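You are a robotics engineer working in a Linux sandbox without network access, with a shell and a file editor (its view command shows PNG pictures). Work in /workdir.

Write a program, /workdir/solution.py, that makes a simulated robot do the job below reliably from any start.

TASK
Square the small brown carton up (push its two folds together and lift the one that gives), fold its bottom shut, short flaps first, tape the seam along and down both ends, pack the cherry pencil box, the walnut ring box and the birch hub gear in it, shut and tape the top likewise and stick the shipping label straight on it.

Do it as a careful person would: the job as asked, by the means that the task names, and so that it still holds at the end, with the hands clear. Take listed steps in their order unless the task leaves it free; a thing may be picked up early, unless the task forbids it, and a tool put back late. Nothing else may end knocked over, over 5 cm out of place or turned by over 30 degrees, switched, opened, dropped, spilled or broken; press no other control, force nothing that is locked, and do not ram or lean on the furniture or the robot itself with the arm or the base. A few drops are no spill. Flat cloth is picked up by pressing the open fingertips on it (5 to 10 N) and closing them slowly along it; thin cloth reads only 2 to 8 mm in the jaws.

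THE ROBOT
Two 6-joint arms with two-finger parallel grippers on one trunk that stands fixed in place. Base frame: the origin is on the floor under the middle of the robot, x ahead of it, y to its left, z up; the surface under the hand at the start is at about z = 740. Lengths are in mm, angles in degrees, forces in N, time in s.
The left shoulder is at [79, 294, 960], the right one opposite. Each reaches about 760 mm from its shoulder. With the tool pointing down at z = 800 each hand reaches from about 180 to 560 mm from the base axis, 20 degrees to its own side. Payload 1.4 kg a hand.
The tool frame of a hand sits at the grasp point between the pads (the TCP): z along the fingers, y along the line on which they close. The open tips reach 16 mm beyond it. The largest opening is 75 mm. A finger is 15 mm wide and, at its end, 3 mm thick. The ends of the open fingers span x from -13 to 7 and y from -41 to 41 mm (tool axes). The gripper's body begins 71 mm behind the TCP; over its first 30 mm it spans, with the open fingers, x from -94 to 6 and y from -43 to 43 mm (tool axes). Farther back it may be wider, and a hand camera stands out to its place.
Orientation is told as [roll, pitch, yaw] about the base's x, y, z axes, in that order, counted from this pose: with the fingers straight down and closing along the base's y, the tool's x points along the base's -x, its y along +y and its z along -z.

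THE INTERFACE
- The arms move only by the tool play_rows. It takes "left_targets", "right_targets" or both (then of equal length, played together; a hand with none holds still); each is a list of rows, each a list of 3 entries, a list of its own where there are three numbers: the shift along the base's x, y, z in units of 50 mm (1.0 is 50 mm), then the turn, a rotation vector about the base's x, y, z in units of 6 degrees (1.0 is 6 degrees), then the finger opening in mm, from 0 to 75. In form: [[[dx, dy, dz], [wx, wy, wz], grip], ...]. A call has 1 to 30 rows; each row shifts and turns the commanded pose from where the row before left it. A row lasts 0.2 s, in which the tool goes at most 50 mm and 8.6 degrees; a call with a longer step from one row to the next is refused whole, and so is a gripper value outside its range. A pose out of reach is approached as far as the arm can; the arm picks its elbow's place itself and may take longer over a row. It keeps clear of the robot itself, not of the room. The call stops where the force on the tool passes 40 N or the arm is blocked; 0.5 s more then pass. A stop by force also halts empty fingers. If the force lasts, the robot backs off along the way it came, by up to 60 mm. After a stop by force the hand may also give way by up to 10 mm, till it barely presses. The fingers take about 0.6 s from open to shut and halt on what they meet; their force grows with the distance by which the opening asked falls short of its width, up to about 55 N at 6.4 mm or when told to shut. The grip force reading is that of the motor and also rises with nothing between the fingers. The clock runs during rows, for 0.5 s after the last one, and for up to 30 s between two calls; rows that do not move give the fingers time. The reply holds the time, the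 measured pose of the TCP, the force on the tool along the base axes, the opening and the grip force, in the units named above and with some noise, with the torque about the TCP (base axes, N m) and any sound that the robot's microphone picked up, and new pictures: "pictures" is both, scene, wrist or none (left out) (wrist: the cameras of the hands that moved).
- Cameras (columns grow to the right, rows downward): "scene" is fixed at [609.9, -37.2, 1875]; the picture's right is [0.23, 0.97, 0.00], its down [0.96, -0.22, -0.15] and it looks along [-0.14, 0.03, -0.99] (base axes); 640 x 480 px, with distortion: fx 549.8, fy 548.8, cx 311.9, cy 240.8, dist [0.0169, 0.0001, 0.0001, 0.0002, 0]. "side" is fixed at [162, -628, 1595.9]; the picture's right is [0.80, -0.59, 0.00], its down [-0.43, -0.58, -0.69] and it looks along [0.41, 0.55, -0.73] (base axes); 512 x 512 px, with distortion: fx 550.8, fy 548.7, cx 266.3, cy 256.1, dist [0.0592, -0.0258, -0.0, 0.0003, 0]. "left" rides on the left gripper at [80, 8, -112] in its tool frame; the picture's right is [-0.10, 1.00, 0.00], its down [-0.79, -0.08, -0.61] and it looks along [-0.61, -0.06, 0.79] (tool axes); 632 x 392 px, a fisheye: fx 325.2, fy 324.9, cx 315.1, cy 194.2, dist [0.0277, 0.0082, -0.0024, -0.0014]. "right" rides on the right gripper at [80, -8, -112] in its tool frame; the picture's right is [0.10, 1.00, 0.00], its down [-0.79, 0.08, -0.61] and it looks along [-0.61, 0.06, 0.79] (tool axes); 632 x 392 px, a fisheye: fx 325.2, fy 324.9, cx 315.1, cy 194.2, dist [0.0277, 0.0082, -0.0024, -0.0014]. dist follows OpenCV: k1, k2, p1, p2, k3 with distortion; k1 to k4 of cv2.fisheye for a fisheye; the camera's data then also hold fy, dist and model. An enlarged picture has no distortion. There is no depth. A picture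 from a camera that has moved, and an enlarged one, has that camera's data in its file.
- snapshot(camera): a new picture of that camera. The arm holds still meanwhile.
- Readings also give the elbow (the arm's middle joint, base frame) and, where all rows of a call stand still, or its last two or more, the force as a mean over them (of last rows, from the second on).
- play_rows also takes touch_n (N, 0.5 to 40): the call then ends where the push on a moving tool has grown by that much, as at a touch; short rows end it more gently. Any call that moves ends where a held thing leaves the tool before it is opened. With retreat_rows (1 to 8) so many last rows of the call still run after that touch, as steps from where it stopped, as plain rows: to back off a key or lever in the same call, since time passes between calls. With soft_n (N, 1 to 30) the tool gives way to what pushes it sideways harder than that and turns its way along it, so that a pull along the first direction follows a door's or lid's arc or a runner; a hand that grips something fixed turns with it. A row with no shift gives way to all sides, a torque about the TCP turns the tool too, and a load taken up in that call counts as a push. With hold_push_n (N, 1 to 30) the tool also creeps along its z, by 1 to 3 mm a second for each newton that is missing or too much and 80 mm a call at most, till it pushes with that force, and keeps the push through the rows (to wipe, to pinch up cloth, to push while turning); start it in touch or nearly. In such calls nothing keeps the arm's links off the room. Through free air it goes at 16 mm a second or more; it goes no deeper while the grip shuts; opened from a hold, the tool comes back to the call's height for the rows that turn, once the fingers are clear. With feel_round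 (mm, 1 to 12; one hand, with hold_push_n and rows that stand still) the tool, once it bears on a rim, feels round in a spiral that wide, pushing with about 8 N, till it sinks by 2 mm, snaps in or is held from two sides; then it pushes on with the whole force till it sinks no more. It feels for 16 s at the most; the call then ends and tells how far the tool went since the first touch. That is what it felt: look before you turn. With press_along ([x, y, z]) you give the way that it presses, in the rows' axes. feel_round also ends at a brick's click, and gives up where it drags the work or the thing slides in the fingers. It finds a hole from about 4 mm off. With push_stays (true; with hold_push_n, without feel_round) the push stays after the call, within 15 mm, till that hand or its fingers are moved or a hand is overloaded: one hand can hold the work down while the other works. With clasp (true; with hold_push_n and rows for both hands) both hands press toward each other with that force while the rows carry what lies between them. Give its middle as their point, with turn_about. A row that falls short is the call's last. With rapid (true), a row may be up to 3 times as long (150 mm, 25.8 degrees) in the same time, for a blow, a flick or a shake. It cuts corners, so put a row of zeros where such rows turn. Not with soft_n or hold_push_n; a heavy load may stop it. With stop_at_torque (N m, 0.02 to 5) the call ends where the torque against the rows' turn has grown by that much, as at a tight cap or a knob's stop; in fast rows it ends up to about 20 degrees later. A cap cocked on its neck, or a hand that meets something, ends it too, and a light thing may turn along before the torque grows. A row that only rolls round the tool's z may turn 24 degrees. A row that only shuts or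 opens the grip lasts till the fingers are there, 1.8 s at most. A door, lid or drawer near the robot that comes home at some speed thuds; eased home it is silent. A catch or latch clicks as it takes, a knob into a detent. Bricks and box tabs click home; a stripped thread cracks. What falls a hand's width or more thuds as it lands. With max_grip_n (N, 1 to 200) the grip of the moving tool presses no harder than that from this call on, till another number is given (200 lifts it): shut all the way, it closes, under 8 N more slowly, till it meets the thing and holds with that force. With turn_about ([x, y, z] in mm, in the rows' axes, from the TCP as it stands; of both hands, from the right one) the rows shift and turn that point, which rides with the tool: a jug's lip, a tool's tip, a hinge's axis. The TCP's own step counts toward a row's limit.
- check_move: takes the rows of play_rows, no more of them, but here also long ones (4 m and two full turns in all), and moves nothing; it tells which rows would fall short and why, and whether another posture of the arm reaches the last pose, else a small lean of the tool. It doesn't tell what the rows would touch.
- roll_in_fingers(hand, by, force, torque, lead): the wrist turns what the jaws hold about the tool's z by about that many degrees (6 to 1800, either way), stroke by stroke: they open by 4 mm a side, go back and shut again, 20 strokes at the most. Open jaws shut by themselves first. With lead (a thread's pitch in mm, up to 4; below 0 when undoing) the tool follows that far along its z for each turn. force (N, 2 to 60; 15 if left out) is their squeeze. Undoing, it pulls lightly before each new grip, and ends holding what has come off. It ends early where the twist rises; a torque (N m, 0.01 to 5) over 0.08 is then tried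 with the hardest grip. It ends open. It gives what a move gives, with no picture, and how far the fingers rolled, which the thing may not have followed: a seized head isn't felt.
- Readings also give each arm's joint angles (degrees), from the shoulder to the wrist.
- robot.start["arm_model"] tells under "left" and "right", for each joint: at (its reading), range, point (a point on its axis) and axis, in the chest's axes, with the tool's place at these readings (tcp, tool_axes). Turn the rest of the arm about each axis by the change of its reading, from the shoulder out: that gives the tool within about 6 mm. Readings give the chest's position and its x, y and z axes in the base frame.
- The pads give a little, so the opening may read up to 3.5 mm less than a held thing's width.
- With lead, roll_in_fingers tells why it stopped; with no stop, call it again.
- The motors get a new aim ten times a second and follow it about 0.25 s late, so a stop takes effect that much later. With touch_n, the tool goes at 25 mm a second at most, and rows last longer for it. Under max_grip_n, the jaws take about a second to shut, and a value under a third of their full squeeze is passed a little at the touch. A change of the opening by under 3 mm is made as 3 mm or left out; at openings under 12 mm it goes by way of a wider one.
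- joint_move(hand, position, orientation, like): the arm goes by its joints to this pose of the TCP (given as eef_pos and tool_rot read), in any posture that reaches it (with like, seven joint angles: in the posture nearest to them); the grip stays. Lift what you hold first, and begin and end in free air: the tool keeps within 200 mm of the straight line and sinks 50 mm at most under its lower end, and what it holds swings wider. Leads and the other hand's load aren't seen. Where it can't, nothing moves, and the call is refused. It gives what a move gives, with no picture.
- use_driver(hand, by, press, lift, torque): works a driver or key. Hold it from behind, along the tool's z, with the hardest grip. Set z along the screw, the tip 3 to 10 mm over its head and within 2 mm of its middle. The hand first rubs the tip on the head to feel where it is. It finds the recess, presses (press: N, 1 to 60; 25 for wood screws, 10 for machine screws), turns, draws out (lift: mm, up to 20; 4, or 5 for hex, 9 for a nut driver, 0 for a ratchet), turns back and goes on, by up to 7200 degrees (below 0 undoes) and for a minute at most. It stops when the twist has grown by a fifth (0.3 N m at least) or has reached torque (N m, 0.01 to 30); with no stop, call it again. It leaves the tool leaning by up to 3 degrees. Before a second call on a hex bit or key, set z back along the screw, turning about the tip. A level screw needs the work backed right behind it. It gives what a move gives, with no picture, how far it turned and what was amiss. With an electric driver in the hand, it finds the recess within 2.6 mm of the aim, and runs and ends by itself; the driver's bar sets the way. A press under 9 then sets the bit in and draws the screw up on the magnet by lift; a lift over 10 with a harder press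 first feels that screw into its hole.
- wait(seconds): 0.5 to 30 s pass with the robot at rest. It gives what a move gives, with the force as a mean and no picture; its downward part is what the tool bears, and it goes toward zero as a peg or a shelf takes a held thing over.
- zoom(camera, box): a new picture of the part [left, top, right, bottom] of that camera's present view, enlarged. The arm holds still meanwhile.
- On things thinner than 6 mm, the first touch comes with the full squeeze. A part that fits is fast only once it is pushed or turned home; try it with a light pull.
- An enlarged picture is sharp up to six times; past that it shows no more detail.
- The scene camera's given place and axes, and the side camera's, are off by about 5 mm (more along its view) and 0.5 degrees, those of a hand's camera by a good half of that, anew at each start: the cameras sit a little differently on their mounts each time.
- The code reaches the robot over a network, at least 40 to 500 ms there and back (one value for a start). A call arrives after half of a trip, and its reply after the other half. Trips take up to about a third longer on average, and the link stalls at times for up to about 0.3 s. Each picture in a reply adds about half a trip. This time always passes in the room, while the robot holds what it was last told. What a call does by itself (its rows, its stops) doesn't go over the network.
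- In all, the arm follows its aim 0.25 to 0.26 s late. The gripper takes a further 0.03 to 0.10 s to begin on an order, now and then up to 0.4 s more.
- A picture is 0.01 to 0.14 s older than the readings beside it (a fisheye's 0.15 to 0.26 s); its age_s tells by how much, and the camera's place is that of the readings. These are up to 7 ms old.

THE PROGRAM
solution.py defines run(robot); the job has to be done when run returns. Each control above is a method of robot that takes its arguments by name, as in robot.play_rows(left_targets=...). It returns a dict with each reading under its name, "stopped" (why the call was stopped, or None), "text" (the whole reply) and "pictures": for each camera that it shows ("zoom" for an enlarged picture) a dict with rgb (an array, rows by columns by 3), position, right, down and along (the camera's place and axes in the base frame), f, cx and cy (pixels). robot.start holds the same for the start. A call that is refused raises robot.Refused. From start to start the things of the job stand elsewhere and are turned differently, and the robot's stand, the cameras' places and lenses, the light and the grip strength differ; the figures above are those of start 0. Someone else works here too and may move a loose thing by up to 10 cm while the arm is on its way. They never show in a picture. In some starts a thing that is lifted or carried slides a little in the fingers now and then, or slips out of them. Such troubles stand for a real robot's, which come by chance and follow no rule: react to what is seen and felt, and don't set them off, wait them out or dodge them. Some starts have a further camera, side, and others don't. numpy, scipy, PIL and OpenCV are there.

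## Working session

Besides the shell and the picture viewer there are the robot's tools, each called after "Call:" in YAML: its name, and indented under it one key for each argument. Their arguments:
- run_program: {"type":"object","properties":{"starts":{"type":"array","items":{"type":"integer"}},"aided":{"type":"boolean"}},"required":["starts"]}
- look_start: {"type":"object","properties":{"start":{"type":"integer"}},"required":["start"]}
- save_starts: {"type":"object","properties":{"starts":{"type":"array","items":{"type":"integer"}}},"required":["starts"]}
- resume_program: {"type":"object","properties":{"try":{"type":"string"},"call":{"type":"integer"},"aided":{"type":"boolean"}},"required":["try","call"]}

Start 0 reads:
clock: 0.0
left_eef_pos: [340.6, 203.2, 955.0]
left_tool_rot: [-0.4, -0.9, -0.6]
left_contact_force: [0.7, 0.3, 0.9]
left_moment: [-0.03, -0.01, 0.0]
left_width: 75.1
left_grip_force: 0.0
left_joint angles: [16.6, 13.8, 0.0, 94.6, 70.6, 89.9, 16.0]
left_elbow: [140.1, 276.1, 1216.0]
right_eef_pos: [271.0, -45.3, 953.0]
right_tool_rot: [-0.4, -1.1, 0.9]
right_contact_force: [-0.4, 0.3, -0.5]
right_moment: [-0.01, -0.01, 0.03]
right_width: 75.1
right_grip_force: 0.0
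right_joint angles: [45.5, 19.2, 0.0, 88.0, 72.3, 91.0, 44.5]
right_elbow: [135.0, -223.9, 1209.1]
chest position: [-0.2, -0.2, 960.0]
chest axes: [[1.0, 0.0, 0.0], [0.0, 1.0, 0.0], [0.0, 0.0, 1.0]]
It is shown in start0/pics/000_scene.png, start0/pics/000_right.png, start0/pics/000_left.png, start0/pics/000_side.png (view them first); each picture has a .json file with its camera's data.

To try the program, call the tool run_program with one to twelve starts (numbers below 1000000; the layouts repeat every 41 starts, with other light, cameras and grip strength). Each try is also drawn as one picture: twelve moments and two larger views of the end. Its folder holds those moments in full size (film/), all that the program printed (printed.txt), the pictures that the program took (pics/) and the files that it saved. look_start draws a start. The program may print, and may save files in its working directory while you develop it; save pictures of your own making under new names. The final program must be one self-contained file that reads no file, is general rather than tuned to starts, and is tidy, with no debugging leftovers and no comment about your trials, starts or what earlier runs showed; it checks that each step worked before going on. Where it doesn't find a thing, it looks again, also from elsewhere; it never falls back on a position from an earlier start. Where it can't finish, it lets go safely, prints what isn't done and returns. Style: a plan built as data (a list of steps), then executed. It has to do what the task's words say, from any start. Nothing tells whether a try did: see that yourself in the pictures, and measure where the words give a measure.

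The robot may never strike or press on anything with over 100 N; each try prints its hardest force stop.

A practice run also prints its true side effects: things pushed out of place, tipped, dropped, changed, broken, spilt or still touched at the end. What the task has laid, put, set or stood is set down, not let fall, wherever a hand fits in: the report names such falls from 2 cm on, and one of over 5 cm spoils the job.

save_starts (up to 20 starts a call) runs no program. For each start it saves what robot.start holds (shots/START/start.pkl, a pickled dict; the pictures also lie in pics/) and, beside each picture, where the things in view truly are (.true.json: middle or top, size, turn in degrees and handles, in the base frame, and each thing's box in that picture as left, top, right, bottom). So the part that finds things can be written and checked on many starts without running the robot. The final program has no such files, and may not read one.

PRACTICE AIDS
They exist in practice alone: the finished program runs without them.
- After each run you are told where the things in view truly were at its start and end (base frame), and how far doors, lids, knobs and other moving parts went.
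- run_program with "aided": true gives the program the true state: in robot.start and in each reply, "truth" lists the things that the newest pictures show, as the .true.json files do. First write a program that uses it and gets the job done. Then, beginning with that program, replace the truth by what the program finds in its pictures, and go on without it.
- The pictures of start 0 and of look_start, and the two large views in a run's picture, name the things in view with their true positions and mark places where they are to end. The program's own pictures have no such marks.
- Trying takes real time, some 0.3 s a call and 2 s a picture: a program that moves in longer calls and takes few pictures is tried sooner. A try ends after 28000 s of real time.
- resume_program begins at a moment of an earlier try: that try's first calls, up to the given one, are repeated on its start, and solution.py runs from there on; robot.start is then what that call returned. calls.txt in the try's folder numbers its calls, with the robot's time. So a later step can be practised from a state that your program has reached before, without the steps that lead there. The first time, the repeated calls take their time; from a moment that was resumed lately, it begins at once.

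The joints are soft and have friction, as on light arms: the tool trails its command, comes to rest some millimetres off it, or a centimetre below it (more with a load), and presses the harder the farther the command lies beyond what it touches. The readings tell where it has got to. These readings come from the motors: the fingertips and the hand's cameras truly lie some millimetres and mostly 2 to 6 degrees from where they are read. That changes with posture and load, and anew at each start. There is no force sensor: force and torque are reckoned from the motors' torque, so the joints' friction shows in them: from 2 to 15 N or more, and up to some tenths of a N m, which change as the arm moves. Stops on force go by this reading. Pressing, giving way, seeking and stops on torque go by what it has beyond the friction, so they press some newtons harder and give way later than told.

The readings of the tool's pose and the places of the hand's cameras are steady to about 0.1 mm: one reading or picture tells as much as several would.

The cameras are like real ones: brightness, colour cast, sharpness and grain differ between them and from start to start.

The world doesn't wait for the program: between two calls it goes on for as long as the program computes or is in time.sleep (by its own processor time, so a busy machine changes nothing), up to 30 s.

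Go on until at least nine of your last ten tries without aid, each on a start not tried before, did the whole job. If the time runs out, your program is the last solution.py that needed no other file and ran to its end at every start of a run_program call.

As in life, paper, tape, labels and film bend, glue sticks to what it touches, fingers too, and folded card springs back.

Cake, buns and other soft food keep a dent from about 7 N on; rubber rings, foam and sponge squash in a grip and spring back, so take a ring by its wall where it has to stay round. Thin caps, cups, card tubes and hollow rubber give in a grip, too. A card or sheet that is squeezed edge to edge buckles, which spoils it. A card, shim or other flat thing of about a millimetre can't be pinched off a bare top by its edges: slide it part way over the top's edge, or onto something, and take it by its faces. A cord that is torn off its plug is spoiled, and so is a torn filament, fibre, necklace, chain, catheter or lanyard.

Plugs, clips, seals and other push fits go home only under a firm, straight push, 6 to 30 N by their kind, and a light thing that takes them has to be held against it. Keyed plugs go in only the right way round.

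```bash
cd /workdir; ls -laR . | head -50; nproc; free -g; python3 -V
```

```text
.:
total 16
drwxr-xr-x  4 agent agent 4096 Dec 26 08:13 .
drwxr-xr-x 22 root  root  4096 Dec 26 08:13 ..
drwxr-xr-x  2 agent agent 4096 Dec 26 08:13 pics
drwxr-xr-x  3 agent agent 4096 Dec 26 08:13 start0

./pics:
total 8
drwxr-xr-x 2 agent agent 4096 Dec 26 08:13 .
drwxr-xr-x 4 agent agent 4096 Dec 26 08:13 ..

./start0:
total 12
drwxr-xr-x 3 agent agent 4096 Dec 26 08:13 .
drwxr-xr-x 4 agent agent 4096 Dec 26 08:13 ..
drwxr-xr-x 2 agent agent 4096 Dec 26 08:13 pics

./start0/pics:
total 1424
drwxr-xr-x 2 agent agent   4096 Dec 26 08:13 .
drwxr-xr-x 3 agent agent   4096 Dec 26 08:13 ..
-rw-r--r-- 1 agent agent    271 Jan  1  1970 000_left.json
-rw-r--r-- 1 agent agent 300902 Jan  1  1970 000_left.png
-rw-r--r-- 1 agent agent    273 Jan  1  1970 000_right.json
-rw-r--r-- 1 agent agent 344979 Jan  1  1970 000_right.png
-rw-r--r-- 1 agent agent    271 Jan  1  1970 000_scene.json
-rw-r--r-- 1 agent agent 447571 Jan  1  1970 000_scene.png
-rw-r--r-- 1 agent agent    269 Jan  1  1970 000_side.json
-rw-r--r-- 1 agent agent 329189 Jan  1  1970 000_side.png
2
               total        used        free      shared  buff/cache   available
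Mem:               3           0           3           0           0           3
Swap:              0           0           0
Python 3.13.15
```

View /workdir/start0/pics/000_scene.png

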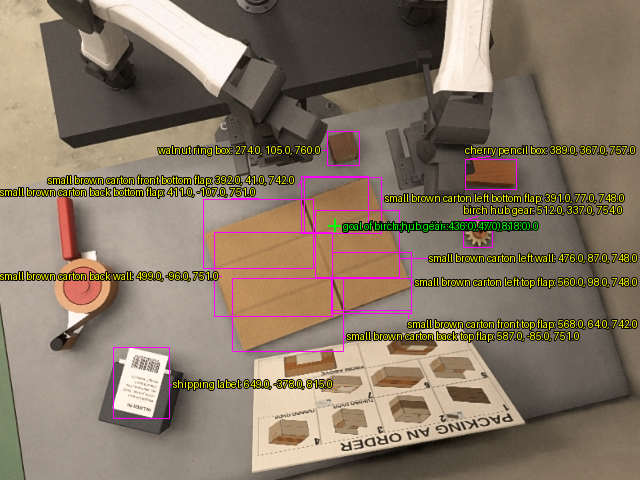

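View /workdir/start0/pics/000_side.png

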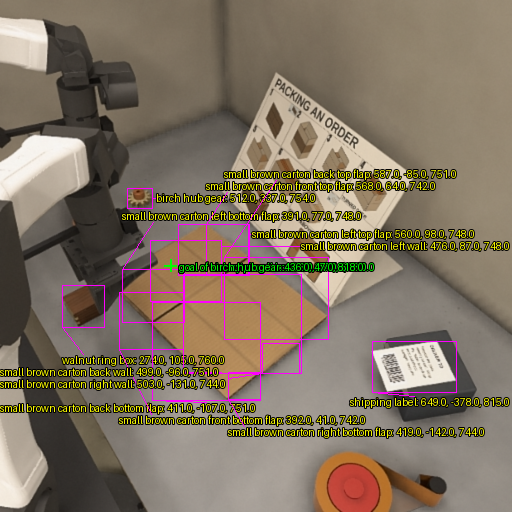

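View /workdir/start0/pics/000_left.png

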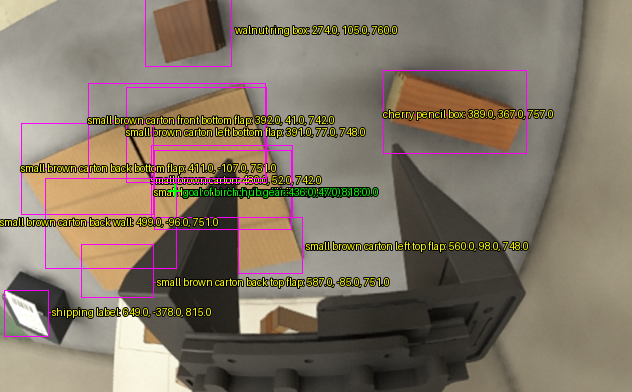

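View /workdir/start0/pics/000_right.png

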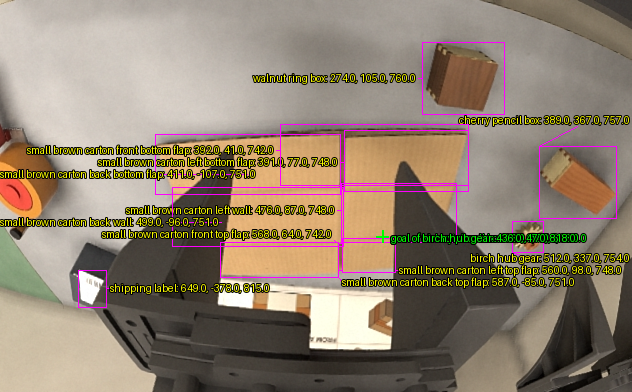

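Call:
save_starts:
  starts: [0,1,2,3,4,5,6,7,8,9,10,11,12,13,14,15,16,17,18,19]

```text
shots/0: start.pkl, pics/000_scene.true.json, pics/000_right.true.json, pics/000_left.true.json, pics/000_side.true.json
shots/1: start.pkl, pics/000_scene.true.json, pics/000_right.true.json, pics/000_left.true.json, pics/000_side.true.json
shots/2: start.pkl, pics/000_scene.true.json, pics/000_right.true.json, pics/000_left.true.json, pics/000_side.true.json
shots/3: start.pkl, pics/000_scene.true.json, pics/000_right.true.json, pics/000_left.true.json, pics/000_side.true.json
shots/4: start.pkl, pics/000_scene.true.json, pics/000_right.true.json, pics/000_left.true.json, pics/000_side.true.json
shots/5: start.pkl, pics/000_scene.true.json, pics/000_right.true.json, pics/000_left.true.json, pics/000_side.true.json
shots/6: start.pkl, pics/000_scene.true.json, pics/000_right.true.json, pics/000_left.true.json, pics/000_side.true.json
shots/7: start.pkl, pics/000_scene.true.json, pics/000_right.true.json, pics/000_left.true.json, pics/000_side.true.json
shots/8: start.pkl, pics/000_scene.true.json, pics/000_right.true.json, pics/000_left.true.json, pics/000_side.true.json
shots/9: start.pkl, pics/000_scene.true.json, pics/000_right.true.json, pics/000_left.true.json, pics/000_side.true.json
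shots/10: start.pkl, pics/000_scene.true.json, pics/000_right.true.json, pics/000_left.true.json, pics/000_side.true.json
shots/11: start.pkl, pics/000_scene.true.json, pics/000_right.true.json, pics/000_left.true.json, pics/000_side.true.json
shots/12: start.pkl, pics/000_scene.true.json, pics/000_right.true.json, pics/000_left.true.json, pics/000_side.true.json
shots/13: start.pkl, pics/000_scene.true.json, pics/000_right.true.json, pics/000_left.true.json, pics/000_side.true.json
shots/14: start.pkl, pics/000_scene.true.json, pics/000_right.true.json, pics/000_left.true.json, pics/000_side.true.json
shots/15: start.pkl, pics/000_scene.true.json, pics/000_right.true.json, pics/000_left.true.json, pics/000_side.true.json
shots/16: start.pkl, pics/000_scene.true.json, pics/000_right.true.json, pics/000_left.true.json, pics/000_side.true.json
shots/17: start.pkl, pics/000_scene.true.json, pics/000_right.true.json, pics/000_left.true.json, pics/000_side.true.json
shots/18: start.pkl, pics/000_scene.true.json, pics/000_right.true.json, pics/000_left.true.json, pics/000_side.true.json
shots/19: start.pkl, pics/000_scene.true.json, pics/000_right.true.json, pics/000_left.true.json, pics/000_side.true.json
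```

```bash
cd /workdir; cat start0/pics/*.json; ls -R shots | head -40; pip list 2>/dev/null
```

```text
{"position": [258.7, 212.9, 1065.3], "right": [0.11, 0.994, -0.0059], "down": [0.7752, -0.0821, 0.6264], "along": [0.622, -0.0735, -0.7796], "f": 325.2, "cx": 315.1, "cy": 194.2, "fy": 324.9, "dist": [0.0277, 0.0082, -0.0024, -0.0014], "model": "fisheye", "age_s": 0.197}{"position": [188.8, -54.7, 1064.1], "right": [-0.1128, 0.9936, -0.0091], "down": [0.7733, 0.0935, 0.627], "along": [0.6238, 0.0637, -0.7789], "f": 325.2, "cx": 315.1, "cy": 194.2, "fy": 324.9, "dist": [0.0277, 0.0082, -0.0024, -0.0014], "model": "fisheye", "age_s": 0.188}{"position": [609.9, -37.2, 1875.0], "right": [0.2258, 0.9742, 0.0], "down": [0.9635, -0.2234, -0.1477], "along": [-0.1439, 0.0334, -0.989], "f": 549.8, "cx": 311.9, "cy": 240.8, "fy": 548.8, "dist": [0.0169, 0.0001, 0.0001, 0.0002, 0], "model": "radial", "age_s": 0.041}{"position": [162.0, -628.0, 1595.9], "right": [0.8037, -0.595, 0.0], "down": [-0.433, -0.585, -0.6857], "along": [0.408, 0.5512, -0.7278], "f": 550.8, "cx": 266.3, "cy": 256.1, "fy": 548.7, "dist": [0.0592, -0.0258, -0.0, 0.0003, 0], "model": "radial", "age_s": 0.086}shots:
0
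1
10
11
12
13
14
15
16
17
18
19
2
3
4
5
6
7
8
9

shots/0:
pics
start.pkl

shots/0/pics:
000_left.json
000_left.png
000_left.true.json
000_right.json
000_right.png
000_right.true.json
000_scene.json
000_scene.png
000_scene.true.json
000_side.json
000_side.png
000_side.true.json
```

```bash
cd /workdir; python3 -c "
import json,pickle
for c in ['scene','side']:
  d=json.load(open(f'shots/0/pics/000_{c}.true.json'))
  print(type(d))
  for x in (d if isinstance(d,list) else d.items()): print(x)
s=pickle.load(open('shots/0/start.pkl','rb'))
for k,v in s.items():
  if k=='pictures':
    for c,p in v.items(): print(c,{a:(b if a!='rgb' else b.shape) for a,b in p.items()})
  else: print(k,v)
"; python3 -c "
import numpy, scipy, cv2, PIL; print(numpy.__version__, scipy.__version__, cv2.__version__, PIL.__version__)"; python3 -c "import matplotlib"; python3 -c "import mujoco"; which gcc g++
```

```text
<class 'dict'>
('time_s', 0.0)
('things', [{'name': 'small brown carton', 'centre': [480.0, 52.0, 742.0], 'size': [220.0, 101.0, 4.0], 'yaw': -83.0, 'tilt': 0, 'foot_top_z': [740.0, 743.0]}, {'name': 'cherry pencil box', 'centre': [389.0, 367.0, 757.0], 'size': [150.0, 48.0, 34.0], 'yaw': -107.0, 'tilt': 0, 'foot_top_z': [740.0, 774.0], 'box': [465, 159, 516, 189]}, {'name': 'small brown carton inside', 'top': [436.0, 47.0, 818.0], 'size': [208.0, 138.0], 'yaw': -83.0}, {'name': 'walnut ring box', 'centre': [274.0, 105.0, 760.0], 'size': [52.0, 52.0, 40.0], 'yaw': -179.0, 'tilt': 0, 'foot_top_z': [740.0, 780.0], 'box': [327, 131, 359, 165]}, {'name': 'birch hub gear', 'centre': [512.0, 337.0, 754.0], 'size': [55.0, 55.0, 28.0], 'yaw': 19.0, 'tilt': 0, 'foot_top_z': [740.0, 768.0], 'box': [463, 220, 492, 247]}, {'name': 'shipping label', 'centre': [649.0, -378.0, 815.0], 'size': [76.0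, 114.0, 0.0], 'yaw': -116.0, 'tilt': 0, 'foot_top_z': [814.0, 816.0], 'box': [113, 347, 169, 418]}, {'name': 'small brown carton left bottom flap', 'centre': [391.0, 77.0, 748.0], 'handles': [[365.0, 49.0, 749.0]], 'moves': 'turns', 'axis': [0.13, -0.99, 0.03], 'pivot': [429.0, 81.0, 748.0], 'now': 0.0, 'shut_open': [90.0, 0.0], 'box': [304, 177, 381, 233]}, {'name': 'small brown carton back bottom flap', 'centre': [411.0, -107.0, 751.0], 'handles': [[386.0, -147.0, 751.0]], 'moves': 'turns', 'axis': [0.13, -0.99, 0.0], 'pivot': [449.0, -103.0, 751.0], 'now': 0.0, 'shut_open': [90.0, 0.0], 'box': [203, 199, 313, 268]}, {'name': 'small brown carton front bottom flap', 'centre': [392.0, 41.0, 742.0], 'handles': [[358.0, 73.0, 742.0]], 'moves': 'turns', 'axis': [-0.13, 0.99, 0.0], 'pivot': [430.0, 46.0, 742.0], 'now': 0.0, 'shut_open': [90.0, 0.0], 'box': [301, 176, 368, 233]}, {'name': 'small brown carton right bottom flap', 'centre': [419.0, -142.0, 744.0], 'handles': [[387.0, -122.0, 744.0]], 'moves': 'turns', 'axis': [-0.13, 0.99, -0.03], 'pivot': [457.0, -137.0, 744.0], 'now': -0.0, 'shut_open': [90.0, 0.0]}, {'name': 'small brown carton left wall', 'centre': [476.0, 87.0, 748.0], 'moves': 'turns', 'axis': [-0.99, -0.13, 0.0], 'pivot': [485.0, 13.0, 749.0], 'now': 2.0, 'shut_open': [90.0, 0.0], 'box': [315, 210, 399, 277]}, {'name': 'small brown carton back wall', 'centre': [499.0, -96.0, 751.0], 'moves': 'turns', 'axis': [-0.99, -0.13, 0.0], 'pivot': [513.0, -205.0, 749.0], 'now': 178.0, 'shut_open': [90.0, 0.0], 'box': [214, 232, 332, 316]}, {'name': 'small brown carton left top flap', 'centre': [560.0, 98.0, 748.0], 'handles': [[589.0, 102.0, 748.0]], 'moves': 'turns', 'axis': [-0.13, 0.99, -0.03], 'pivot': [522.0, 93.0, 748.0], 'now': 0.0, 'shut_open': [90.0, 0.0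], 'box': [332, 252, 411, 310]}, {'name': 'small brown carton right wall', 'centre': [503.0, -131.0, 744.0], 'moves': 'turns', 'axis': [-0.99, -0.13, 0.0], 'pivot': [494.0, -57.0, 743.0], 'now': 2.0, 'shut_open': [90.0, 0.0]}, {'name': 'small brown carton front top flap', 'centre': [568.0, 64.0, 742.0], 'handles': [[598.0, 67.0, 742.0]], 'moves': 'turns', 'axis': [0.13, -0.99, 0.0], 'pivot': [530.0, 59.0, 742.0], 'now': 0.0, 'shut_open': [90.0, 0.0], 'box': [331, 278, 411, 313]}, {'name': 'small brown carton back top flap', 'centre': [587.0, -85.0, 751.0], 'handles': [[617.0, -81.0, 751.0]], 'moves': 'turns', 'axis': [-0.13, 0.99, 0.0], 'pivot': [549.0, -90.0, 751.0], 'now': 0.0, 'shut_open': [90.0, 0.0], 'box': [232, 278, 343, 351]}])
<class 'dict'>
('time_s', 0.0)
('things', [{'name': 'small brown carton', 'centre': [480.0, 52.0, 742.0], 'size': [220.0, 101.0, 4.0], 'yaw': -83.0, 'tilt': 0, 'foot_top_z': [740.0, 743.0]}, {'name': 'cherry pencil box', 'centre': [389.0, 367.0, 757.0], 'size': [150.0, 48.0, 34.0], 'yaw': -107.0, 'tilt': 0, 'foot_top_z': [740.0, 774.0]}, {'name': 'small brown carton inside', 'top': [436.0, 47.0, 818.0], 'size': [208.0, 138.0], 'yaw': -83.0}, {'name': 'walnut ring box', 'centre': [274.0, 105.0, 760.0], 'size': [52.0, 52.0, 40.0], 'yaw': -179.0, 'tilt': 0, 'foot_top_z': [740.0, 780.0], 'box': [62, 285, 104, 327]}, {'name': 'birch hub gear', 'centre': [512.0, 337.0, 754.0], 'size': [55.0, 55.0, 28.0], 'yaw': 19.0, 'tilt': 0, 'foot_top_z': [740.0, 768.0], 'box': [127, 188, 152, 208]}, {'name': 'shipping label', 'centre': [649.0, -378.0, 815.0], 'size': [76.0, 114.0, 0.0], 'yaw': -116.0, 'tilt': 0, 'foot_top_z': [814.0, 816.0], 'box': [372, 341, 456, 392]}, {'name': 'small brown carton left bottom flap', 'centre': [391.0, 77.0, 748.0], 'handles':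 [[365.0, 49.0, 749.0]], 'moves': 'turns', 'axis': [0.13, -0.99, 0.03], 'pivot': [429.0, 81.0, 748.0], 'now': 0.0, 'shut_open': [90.0, 0.0], 'box': [122, 269, 184, 322]}, {'name': 'small brown carton back bottom flap', 'centre': [411.0, -107.0, 751.0], 'handles': [[386.0, -147.0, 751.0]], 'moves': 'turns', 'axis': [0.13, -0.99, 0.0], 'pivot': [449.0, -103.0, 751.0], 'now': 0.0, 'shut_open': [90.0, 0.0], 'box': [152, 302, 260, 400]}, {'name': 'small brown carton front bottom flap', 'centre': [392.0, 41.0, 742.0], 'handles': [[358.0, 73.0, 742.0]], 'moves': 'turns', 'axis': [-0.13, 0.99, 0.0], 'pivot': [430.0, 46.0, 742.0], 'now': 0.0, 'shut_open': [90.0, 0.0], 'box': [119, 292, 183, 349]}, {'name': 'small brown carton right bottom flap', 'centre': [419.0, -142.0, 744.0], 'handles': [[387.0, -122.0, 744.0]], 'moves': 'turns', 'axis': [-0.13, 0.99, -0.03], 'pivot': [457.0, -137.0, 744.0], 'now': -0.0, 'shut_open': [90.0, 0.0], 'box': [228, 372, 260, 399]}, {'name': 'small brown carton left wall', 'centre': [476.0, 87.0, 748.0], 'moves': 'turns', 'axis': [-0.99, -0.13, 0.0], 'pivot': [485.0, 13.0, 749.0], 'now': 2.0, 'shut_open': [90.0, 0.0], 'box': [150, 240, 221, 301]}, {'name': 'small brown carton back wall', 'centre': [499.0, -96.0, 751.0], 'moves': 'turns', 'axis': [-0.99, -0.13, 0.0], 'pivot': [513.0, -205.0, 749.0], 'now': 178.0, 'shut_open': [90.0, 0.0], 'box': [183, 274, 301, 373]}, {'name': 'small brown carton left top flap', 'centre': [560.0, 98.0, 748.0], 'handles': [[589.0, 102.0, 748.0]], 'moves': 'turns', 'axis': [-0.13, 0.99, -0.03], 'pivot': [522.0, 93.0, 748.0], 'now': 0.0, 'shut_open': [90.0, 0.0], 'box': [178, 224, 248, 275]}, {'name': 'small brown carton right wall', 'centre': [503.0, -131.0, 744.0], 'moves': 'turns', 'axis': [-0.99, -0.13, 0.0], 'pivot':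 [494.0, -57.0, 743.0], 'now': 2.0, 'shut_open': [90.0, 0.0], 'box': [262, 343, 299, 373]}, {'name': 'small brown carton front top flap', 'centre': [568.0, 64.0, 742.0], 'handles': [[598.0, 67.0, 742.0]], 'moves': 'turns', 'axis': [0.13, -0.99, 0.0], 'pivot': [530.0, 59.0, 742.0], 'now': 0.0, 'shut_open': [90.0, 0.0], 'box': [206, 224, 249, 275]}, {'name': 'small brown carton back top flap', 'centre': [587.0, -85.0, 751.0], 'handles': [[617.0, -81.0, 751.0]], 'moves': 'turns', 'axis': [-0.13, 0.99, 0.0], 'pivot': [549.0, -90.0, 751.0], 'now': 0.0, 'shut_open': [90.0, 0.0], 'box': [224, 257, 328, 339]}])
stopped None
text clock: 0.0
left_eef_pos: [340.6, 203.2, 955.0]
left_tool_rot: [-0.4, -0.9, -0.6]
left_contact_force: [0.7, 0.3, 0.9]
left_moment: [-0.03, -0.01, 0.0]
left_width: 75.1
left_grip_force: 0.0
left_joint angles: [16.6, 13.8, 0.0, 94.6, 70.6, 89.9, 16.0]
left_elbow: [140.1, 276.1, 1216.0]
right_eef_pos: [271.0, -45.3, 953.0]
right_tool_rot: [-0.4, -1.1, 0.9]
right_contact_force: [-0.4, 0.3, -0.5]
right_moment: [-0.01, -0.01, 0.03]
right_width: 75.1
right_grip_force: 0.0
right_joint angles: [45.5, 19.2, 0.0, 88.0, 72.3, 91.0, 44.5]
right_elbow: [135.0, -223.9, 1209.1]
chest position: [-0.2, -0.2, 960.0]
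chest axes: [[1.0, 0.0, 0.0], [0.0, 1.0, 0.0], [0.0, 0.0, 1.0]]
clock 0.0
left_eef_pos [340.6, 203.2, 955.0]
left_tool_rot [-0.4, -0.9, -0.6]
left_contact_force [0.7, 0.3, 0.9]
left_moment [-0.03, -0.01, 0.0]
left_width 75.1
left_grip_force 0.0
left_joint angles [16.6, 13.8, 0.0, 94.6, 70.6, 89.9, 16.0]
left_elbow [140.1, 276.1, 1216.0]
right_eef_pos [271.0, -45.3, 953.0]
right_tool_rot [-0.4, -1.1, 0.9]
right_contact_force [-0.4, 0.3, -0.5]
right_moment [-0.01, -0.01, 0.03]
right_width 75.1
right_grip_force 0.0
right_joint angles [45.5, 19.2, 0.0, 88.0, 72.3, 91.0, 44.5]
right_elbow [135.0, -223.9, 1209.1]
chest position [-0.2, -0.2, 960.0]
chest axes [[1.0, 0.0, 0.0], [0.0, 1.0, 0.0], [0.0, 0.0, 1.0]]
scene {'position': array([ 609.9,  -37.2, 1875. ]), 'right': array([0.2258, 0.9742, 0.    ]), 'down': array([ 0.9635, -0.2234, -0.1477]), 'along': array([-0.1439,  0.0334, -0.989 ]), 'f': 549.8, 'cx': 311.9, 'cy': 240.8, 'fy': 548.8, 'dist': array([0.0169, 0.0001, 0.0001, 0.0002, 0.    ]), 'model': 'radial', 'age_s': 0.041, 'rgb': (480, 640, 3)}
right {'position': array([ 188.8,  -54.7, 1064.1]), 'right': array([-0.1128,  0.9936, -0.0091]), 'down': array([0.7733, 0.0935, 0.627 ]), 'along': array([ 0.6238,  0.0637, -0.7789]), 'f': 325.2, 'cx': 315.1, 'cy': 194.2, 'fy': 324.9, 'dist': array([ 0.0277,  0.0082, -0.0024, -0.0014]), 'model': 'fisheye', 'age_s': 0.188, 'rgb': (392, 632, 3)}
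left {'position': array([ 258.7,  212.9, 1065.3]), 'right': array([ 0.11  ,  0.994 , -0.0059]), 'down': array([ 0.7752, -0.0821,  0.6264]), 'along': array([ 0.622 , -0.0735, -0.7796]), 'f': 325.2, 'cx': 315.1, 'cy': 194.2, 'fy': 324.9, 'dist': array([ 0.0277,  0.0082, -0.0024, -0.0014]), 'model': 'fisheye', 'age_s': 0.197, 'rgb': (392, 632, 3)}
side {'position': array([ 162. , -628. , 1595.9]), 'right': array([ 0.8037, -0.595 ,  0.    ]), 'down': array([-0.433 , -0.585 , -0.6857]), 'along': array([ 0.408 ,  0.5512, -0.7278]), 'f': 550.8, 'cx': 266.3, 'cy': 256.1, 'fy': 548.7, 'dist': array([ 0.0592, -0.0258, -0.    ,  0.0003,  0.    ]), 'model': 'radial', 'age_s': 0.086, 'rgb': (512, 512, 3)}
arm_model {'left': {'at': [16.64, 13.81, 0.0, 94.59, 70.61, 89.87, 15.99], 'range': [[-148.0, 173.0], [-88.0, 118.0], [0.0, 0.0], [2.0, 175.0], [-88.0, 88.0], [2.0, 178.0], [-118.0, 118.0]], 'point': [[60.0, 300.0, -40.9], [79.2, 294.3, 0.0], [79.2, 294.3, 0.0], [139.5, 276.2, 256.4], [380.4, 204.2, 236.0], [419.5, 192.6, 162.7], [382.2, 203.6, 126.7]], 'axis': [[0.0, 0.0, -1.0], [0.2863, 0.9581, 0.0], [0.0, 0.0, 0.0], [0.2863, 0.9581, 0.0], [0.2863, 0.9581, 0.0], [0.958, -0.2862, 0.0173], [-0.016, 0.0071, 0.9998]], 'slides': [False, False, False, False, False, False, False], 'tcp': [340.3, 203.2, -5.0], 'tool_axes': [[-0.9998, 0.0113, -0.016], [0.0114, 0.9999, -0.0069], [0.016, -0.0071, -0.9998]]}, 'right': {'at': [45.49, 19.21, 0.0, 87.97, 72.34, 91.01, 44.55], 'range': [[-148.0, 173.0], [-88.0, 118.0], [0.0, 0.0], [2.0, 175.0], [-88.0, 88.0], [2.0, 178.0], [-118.0, 118.0]], 'point': [[60.0, -300.0, -40.9], [74.0, -285.7, 0.0], [74.0, -285.7, 0.0], [134.9, -223.8, 249.3], [311.4, -44.2, 234.3], [339.6, -15.6, 160.6], [312.5, -44.0, 125.0]], 'axis': [[0.0, 0.0, 1.0], [-0.7131, 0.7011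, 0.0], [0.0, 0.0, 0.0], [-0.7131, 0.7011, 0.0], [-0.7131, 0.7011, 0.0], [-0.701, -0.7131, -0.0084], [0.0185, -0.0064, -0.9998]], 'slides': [False, False, False, False, False, False, False], 'tcp': [270.9, -45.6, -6.8], 'tool_axes': [[-0.9997, -0.0164, -0.0184], [-0.0163, 0.9998, -0.0067], [0.0185, -0.0064, -0.9998]]}}
2.3.5 1.16.1 4.12.0 12.3.0Traceback (most recent call last):
  File "<string>", line 1, in <module>
    import matplotlib
ModuleNotFoundError: No module named 'matplotlib'
which: no gcc in (/usr/local/sbin:/usr/local/bin:/usr/sbin:/usr/bin:/sbin:/bin)
which: no g++ in (/usr/local/sbin:/usr/local/bin:/usr/sbin:/usr/bin:/sbin:/bin)
```

Call:
save_starts:
  starts: [20,21,22,23,24,25,26,27,28,29,30,31,32,33,34,35,36,37,38,39]

```text
shots/20: start.pkl, pics/000_scene.true.json, pics/000_right.true.json, pics/000_left.true.json, pics/000_side.true.json
shots/21: start.pkl, pics/000_scene.true.json, pics/000_right.true.json, pics/000_left.true.json, pics/000_side.true.json
shots/22: start.pkl, pics/000_scene.true.json, pics/000_right.true.json, pics/000_left.true.json, pics/000_side.true.json
shots/23: start.pkl, pics/000_scene.true.json, pics/000_right.true.json, pics/000_left.true.json, pics/000_side.true.json
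shots/24: start.pkl, pics/000_scene.true.json, pics/000_right.true.json, pics/000_left.true.json, pics/000_side.true.json
shots/25: start.pkl, pics/000_scene.true.json, pics/000_right.true.json, pics/000_left.true.json, pics/000_side.true.json
shots/26: start.pkl, pics/000_scene.true.json, pics/000_right.true.json, pics/000_left.true.json, pics/000_side.true.json
shots/27: start.pkl, pics/000_scene.true.json, pics/000_right.true.json, pics/000_left.true.json, pics/000_side.true.json
shots/28: start.pkl, pics/000_scene.true.json, pics/000_right.true.json, pics/000_left.true.json, pics/000_side.true.json
shots/29: start.pkl, pics/000_scene.true.json, pics/000_right.true.json, pics/000_left.true.json, pics/000_side.true.json
shots/30: start.pkl, pics/000_scene.true.json, pics/000_right.true.json, pics/000_left.true.json, pics/000_side.true.json
shots/31: start.pkl, pics/000_scene.true.json, pics/000_right.true.json, pics/000_left.true.json, pics/000_side.true.json
shots/32: start.pkl, pics/000_scene.true.json, pics/000_right.true.json, pics/000_left.true.json, pics/000_side.true.json
shots/33: start.pkl, pics/000_scene.true.json, pics/000_right.true.json, pics/000_left.true.json, pics/000_side.true.json
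shots/34: start.pkl, pics/000_scene.true.json, pics/000_right.true.json, pics/000_left.true.json, pics/000_side.true.json
shots/35: start.pkl, pics/000_scene.true.json, pics/000_right.true.json, pics/000_left.true.json, pics/000_side.true.json
shots/36: start.pkl, pics/000_scene.true.json, pics/000_right.true.json, pics/000_left.true.json, pics/000_side.true.json
shots/37: start.pkl, pics/000_scene.true.json, pics/000_right.true.json, pics/000_left.true.json, pics/000_side.true.json
shots/38: start.pkl, pics/000_scene.true.json, pics/000_right.true.json, pics/000_left.true.json, pics/000_side.true.json
shots/39: start.pkl, pics/000_scene.true.json, pics/000_right.true.json, pics/000_left.true.json, pics/000_side.true.json
```

```bash
cd /workdir; mkdir -p dev; cat > dev/mont.py <<'E'
import sys,cv2,numpy as np
def mont(files,cols,out,scale=1.0,labels=None):
    ims=[cv2.imread(f) if isinstance(f,str) else f for f in files]
    h=max(i.shape[0] for i in ims if i is not None);w=max(i.shape[1] for i in ims if i is not None)
    rows=(len(ims)+cols-1)//cols
    W,H=int(w*scale),int(h*scale)
    M=np.zeros((H*rows,W*cols,3),np.uint8)
    for k,i in enumerate(ims):
        if i is None: continue
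        j=cv2.resize(i,(int(i.shape[1]*scale),int(i.shape[0]*scale)),interpolation=cv2.INTER_AREA)
        lab=labels[k] if labels else (files[k].split('/')[-1] if isinstance(files[k],str) else str(k))
        cv2.putText(j,str(lab),(3,14),0,0.5,(0,255,255),1)
        M[k//cols*H:k//cols*H+j.shape[0],k%cols*W:k%cols*W+j.shape[1]]=j
    cv2.imwrite(out,M)
if __name__=='__main__':
    mont(sys.argv[4:],int(sys.argv[2]),sys.argv[1],float(sys.argv[3]))
E
python3 -c "
import sys; sys.path.insert(0,'dev')
from mont import mont
mont([f'shots/{i}/pics/000_scene.png' for i in range(20)],5,'dev/m0.png',0.62,list(range(20)))
mont([f'shots/{i}/pics/000_scene.png' for i in range(20,40)],5,'dev/m1.png',0.62,list(range(20,40)))
"
python3 -c "
import json,pickle
for i in range(40):
  d=json.load(open(f'shots/{i}/pics/000_scene.true.json'))['things']
  s=pickle.load(open(f'shots/{i}/start.pkl','rb'))
  print(i,[ (x['name'].split()[-1],x.get('centre',x.get('top')),x['size'],x['yaw']) for x in d if 'size' in x and 'inside' not in x['name']])
" | sed 's/\.0//g'
```

```text
0 [('carton', [480, 52, 742], [220, 101, 4], -83), ('box', [389, 367, 757], [150, 48, 34], -107), ('box', [274, 105, 760], [52, 52, 40], -179), ('gear', [512, 337, 754], [55, 55, 28], 19), ('label', [649, -378, 815], [76, 114, 0], -116)]
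1 [('carton', [315, 75, 742], [220, 101, 4], -96), ('box', [337, 422, 757], [150, 48, 34], -174), ('box', [312, 278, 760], [52, 52, 40], -54), ('gear', [462, 230, 754], [55, 55, 28], -117), ('label', [529, -356, 815], [76, 114, 0], -70)]
2 [('box', [321, 398, 757], [150, 48, 34], 171), ('box', [491, 391, 760], [52, 52, 40], -44), ('gear', [561, 238, 754], [55, 55, 28], 69), ('label', [506, -244, 815], [76, 114, 0], -110), ('feeder', [530, -253, 777], [120, 118, 75], -110)]
3 [('box', [276, 434, 757], [150, 48, 34], -144), ('box', [281, 162, 760], [52, 52, 40], -30), ('gear', [506, 142, 754], [55, 55, 28], 6), ('label', [536, -362, 815], [76, 114, 0], -112)]
4 [('carton', [384, -84, 742], [220, 101, 4], -70), ('box', [386, 251, 757], [150, 48, 34], -142), ('box', [572, 125, 760], [52, 52, 40], -136), ('gear', [342, 96, 754], [55, 55, 28], 37), ('label', [619, -450, 815], [76, 114, 0], -78)]
5 [('carton', [403, -41, 742], [220, 101, 4], -82), ('box', [310, 231, 757], [150, 48, 34], 133), ('box', [244, 106, 760], [52, 52, 40], 24), ('gear', [506, 180, 754], [55, 55, 28], -45), ('label', [509, -378, 815], [76, 114, 0], -66)]
6 [('carton', [478, -82, 742], [220, 101, 4], -47), ('box', [651, 123, 757], [150, 48, 34], -158), ('box', [491, 252, 760], [52, 52, 40], -98), ('gear', [512, 147, 754], [55, 55, 28], 57), ('label', [740, -427, 815], [76, 114, 0], -89)]
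7 [('carton', [365, 12, 742], [220, 101, 4], 25), ('box', [290, 245, 757], [150, 48, 34], -68), ('box', [412, 417, 760], [52, 52, 40], 66), ('gear', [614, 164, 754], [55, 55, 28], -164), ('label', [526, -303, 815], [76, 114, 0], -100), ('feeder', [551, -308, 777], [120, 118, 75], -100)]
8 [('box', [526, 416, 757], [150, 48, 34], -50), ('box', [428, 279, 760], [52, 52, 40], 1), ('gear', [625, 262, 754], [55, 55, 28], -1), ('label', [689, -297, 815], [76, 114, 0], -65)]
9 [('carton', [366, -151, 742], [220, 101, 4], -107), ('box', [346, 322, 757], [150, 48, 34], -127), ('box', [285, 51, 760], [52, 52, 40], 59), ('gear', [540, -79, 754], [55, 55, 28], 153), ('label', [538, -456, 815], [76, 114, 0], -122)]
10 [('carton', [433, 91, 742], [220, 101, 4], -72), ('box', [580, 334, 757], [150, 48, 34], 60), ('box', [396, 323, 760], [52, 52, 40], -106), ('gear', [654, 104, 754], [55, 55, 28], 83), ('label', [621, -342, 815], [76, 114, 0], -75)]
11 [('box', [286, 83, 757], [150, 48, 34], -100), ('box', [389, 145, 760], [52, 52, 40], 145), ('gear', [576, 244, 754], [55, 55, 28], 2), ('label', [646, -441, 815], [76, 114, 0], -103)]
12 [('carton', [302, -55, 742], [220, 101, 4], -78), ('box', [311, 286, 757], [150, 48, 34], -125), ('box', [242, 129, 760], [52, 52, 40], 155), ('gear', [437, 222, 754], [55, 55, 28], 91), ('label', [537, -467, 815], [76, 114, 0], -94)]
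13 [('carton', [279, -177, 742], [220, 101, 4], -73), ('box', [512, 75, 757], [150, 48, 34], -103), ('box', [302, 22, 760], [52, 52, 40], -117), ('gear', [572, -170, 754], [55, 55, 28], -34), ('label', [51, -570, 815], [76, 114, 0], -110)]
14 [('box', [371, 183, 757], [150, 48, 34], -153), ('box', [561, 190, 760], [52, 52, 40], -82), ('gear', [664, 93, 754], [55, 55, 28], 156), ('label', [678, -480, 815], [76, 114, 0], -113)]
15 [('carton', [404, 39, 742], [220, 101, 4], -79), ('box', [427, 469, 757], [150, 48, 34], 21), ('box', [486, 224, 760], [52, 52, 40], -32), ('gear', [406, 321, 754], [55, 55, 28], -99), ('label', [485, -312, 815], [76, 114, 0], -106)]
16 [('carton', [422, -75, 742], [220, 101, 4], -97), ('box', [329, 339, 757], [150, 48, 34], -96), ('box', [532, 164, 760], [52, 52, 40], 42), ('gear', [297, 123, 754], [55, 55, 28], 56), ('label', [451, -416, 815], [76, 114, 0], -83), ('feeder', [476, -413, 777], [120, 118, 75], -83), ('leaflet', [695, 1, 873], [420, 193, 265], -92)]
17 [('carton', [261, -61, 742], [220, 101, 4], -67), ('box', [424, 274, 757], [150, 48, 34], 63), ('box', [506, 101, 760], [52, 52, 40], -8), ('gear', [395, 130, 754], [55, 55, 28], -115), ('label', [557, -389, 815], [76, 114, 0], -102)]
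18 [('carton', [461, 125, 742], [220, 101, 4], -55), ('box', [523, 449, 757], [150, 48, 34], -53), ('box', [588, 313, 760], [52, 52, 40], 156), ('gear', [643, 196, 754], [55, 55, 28], 112), ('label', [596, -261, 815], [76, 114, 0], -78)]
19 [('box', [381, 326, 757], [150, 48, 34], -28), ('box', [274, 215, 760], [52, 52, 40], 105), ('gear', [516, 223, 754], [55, 55, 28], 151), ('label', [575, -403, 815], [76, 114, 0], -116)]
20 [('carton', [345, 2, 742], [220, 101, 4], -90), ('box', [402, 336, 757], [150, 48, 34], -5), ('box', [527, 273, 760], [52, 52, 40], 154), ('gear', [341, 204, 754], [55, 55, 28], -171), ('label', [490, -383, 815], [76, 114, 0], -90)]
21 [('carton', [343, -37, 742], [220, 101, 4], -65), ('box', [534, 260, 757], [150, 48, 34], -96), ('box', [360, 180, 760], [52, 52, 40], -51), ('gear', [577, 67, 754], [55, 55, 28], 18), ('label', [653, -371, 815], [76, 114, 0], -72)]
22 [('carton', [445, 52, 742], [220, 101, 4], -90), ('box', [417, 385, 757], [150, 48, 34], -13), ('box', [461, 268, 760], [52, 52, 40], 17), ('gear', [591, 228, 754], [55, 55, 28], -50), ('label', [590, -333, 815], [76, 114, 0], -90)]
23 [('box', [373, 361, 757], [150, 48, 34], 44), ('box', [372, 152, 760], [52, 52, 40], -24), ('gear', [502, 125, 754], [55, 55, 28], 84), ('label', [522, -313, 815], [76, 114, 0], -74), ('feeder', [547, -306, 777], [120, 118, 75], -74)]
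24 [('carton', [379, 68, 742], [220, 101, 4], -104), ('box', [303, 347, 757], [150, 48, 34], 4), ('box', [493, 299, 760], [52, 52, 40], 91), ('gear', [586, 112, 754], [55, 55, 28], 115), ('label', [609, -320, 815], [76, 114, 0], -79)]
25 [('carton', [313, 95, 742], [220, 101, 4], -79), ('box', [456, 344, 757], [150, 48, 34], 60), ('box', [281, 306, 760], [52, 52, 40], 39), ('gear', [214, 440, 754], [55, 55, 28], -163), ('label', [578, -269, 815], [76, 114, 0], -116)]
26 [('carton', [395, -80, 742], [220, 101, 4], -6), ('box', [448, 329, 757], [150, 48, 34], -32), ('box', [300, 139, 760], [52, 52, 40], -155), ('gear', [468, 211, 754], [55, 55, 28], 135), ('label', [471, -317, 815], [76, 114, 0], -99), ('feeder', [497, -321, 777], [120, 118, 75], -99), ('gun', [500, -520, 769], [307, 125, 58], 16)]
27 [('carton', [408, 9, 742], [220, 101, 4], -79), ('box', [432, 290, 757], [150, 48, 34], 179), ('box', [595, 243, 760], [52, 52, 40], -118), ('gear', [608, -50, 754], [55, 55, 28], -132), ('label', [711, -433, 815], [76, 114, 0], -117)]
28 [('carton', [294, -154, 742], [220, 101, 4], -62), ('box', [430, 220, 757], [150, 48, 34], 91), ('box', [231, 130, 760], [52, 52, 40], 75), ('gear', [470, -28, 754], [55, 55, 28], -102), ('label', [539, -474, 815], [76, 114, 0], -83), ('gun', [337, -515, 769], [307, 125, 58], 3), ('feeder', [565, -470, 777], [120, 118, 75], -83)]
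29 [('carton', [342, 40, 742], [220, 101, 4], -77), ('box', [298, 224, 757], [150, 48, 34], 175), ('box', [499, 232, 760], [52, 52, 40], 175), ('gear', [283, 375, 754], [55, 55, 28], 165), ('label', [509, -252, 815], [76, 114, 0], -84)]
30 [('carton', [413, 12, 742], [220, 101, 4], -92), ('box', [391, 356, 757], [150, 48, 34], 112), ('box', [403, 180, 760], [52, 52, 40], 149), ('gear', [524, 207, 754], [55, 55, 28], -169), ('label', [641, -355, 815], [76, 114, 0], -103)]
31 [('carton', [345, 33, 742], [220, 101, 4], -76), ('box', [294, 352, 757], [150, 48, 34], 59), ('box', [516, 325, 760], [52, 52, 40], -173), ('gear', [322, 216, 754], [55, 55, 28], 40), ('label', [510, -322, 815], [76, 114, 0], -75)]
32 [('carton', [351, 61, 742], [220, 101, 4], -84), ('box', [564, 316, 757], [150, 48, 34], 171), ('box', [355, 384, 760], [52, 52, 40], -7), ('gear', [427, 275, 754], [55, 55, 28], 149), ('label', [643, -340, 815], [76, 114, 0], -88)]
33 [('carton', [303, 29, 742], [220, 101, 4], -60), ('box', [496, 134, 757], [150, 48, 34], -92), ('box', [211, 257, 760], [52, 52, 40], 173), ('gear', [304, 310, 754], [55, 55, 28], 28), ('label', [516, -470, 815], [76, 114, 0], -87)]
34 [('carton', [447, 45, 742], [220, 101, 4], -78), ('box', [421, 404, 757], [150, 48, 34], -54), ('box', [540, 277, 760], [52, 52, 40], 8), ('gear', [446, 253, 754], [55, 55, 28], 85), ('label', [593, -303, 815], [76, 114, 0], -86)]
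35 [('box', [352, 231, 757], [150, 48, 34], 83), ('box', [491, 343, 760], [52, 52, 40], 18), ('gear', [699, -42, 754], [55, 55, 28], -149), ('label', [695, -389, 815], [76, 114, 0], -96)]
36 [('carton', [430, -96, 742], [220, 101, 4], -81), ('box', [645, 235, 757], [150, 48, 34], -148), ('box', [501, 92, 760], [52, 52, 40], -78), ('gear', [361, 263, 754], [55, 55, 28], -3), ('label', [698, -463, 815], [76, 114, 0], -70)]
37 [('carton', [445, -21, 742], [220, 101, 4], -80), ('box', [442, 338, 757], [150, 48, 34], 176), ('box', [507, 241, 760], [52, 52, 40], 102), ('gear', [644, 205, 754], [55, 55, 28], 138), ('label', [741, -390, 815], [76, 114, 0], -51)]
38 [('carton', [312, -176, 742], [220, 101, 4], -80), ('box', [412, 204, 757], [150, 48, 34], 112), ('box', [270, 173, 760], [52, 52, 40], -163), ('gear', [471, 65, 754], [55, 55, 28], -38), ('label', [570, -446, 815], [76, 114, 0], -98)]
39 [('carton', [460, -104, 742], [220, 101, 4], -99), ('box', [638, 187, 757], [150, 48, 34], -101), ('box', [470, 175, 760], [52, 52, 40], -179), ('gear', [385, 106, 754], [55, 55, 28], -161), ('label', [772, -398, 815], [76, 114, 0], -107)]
```

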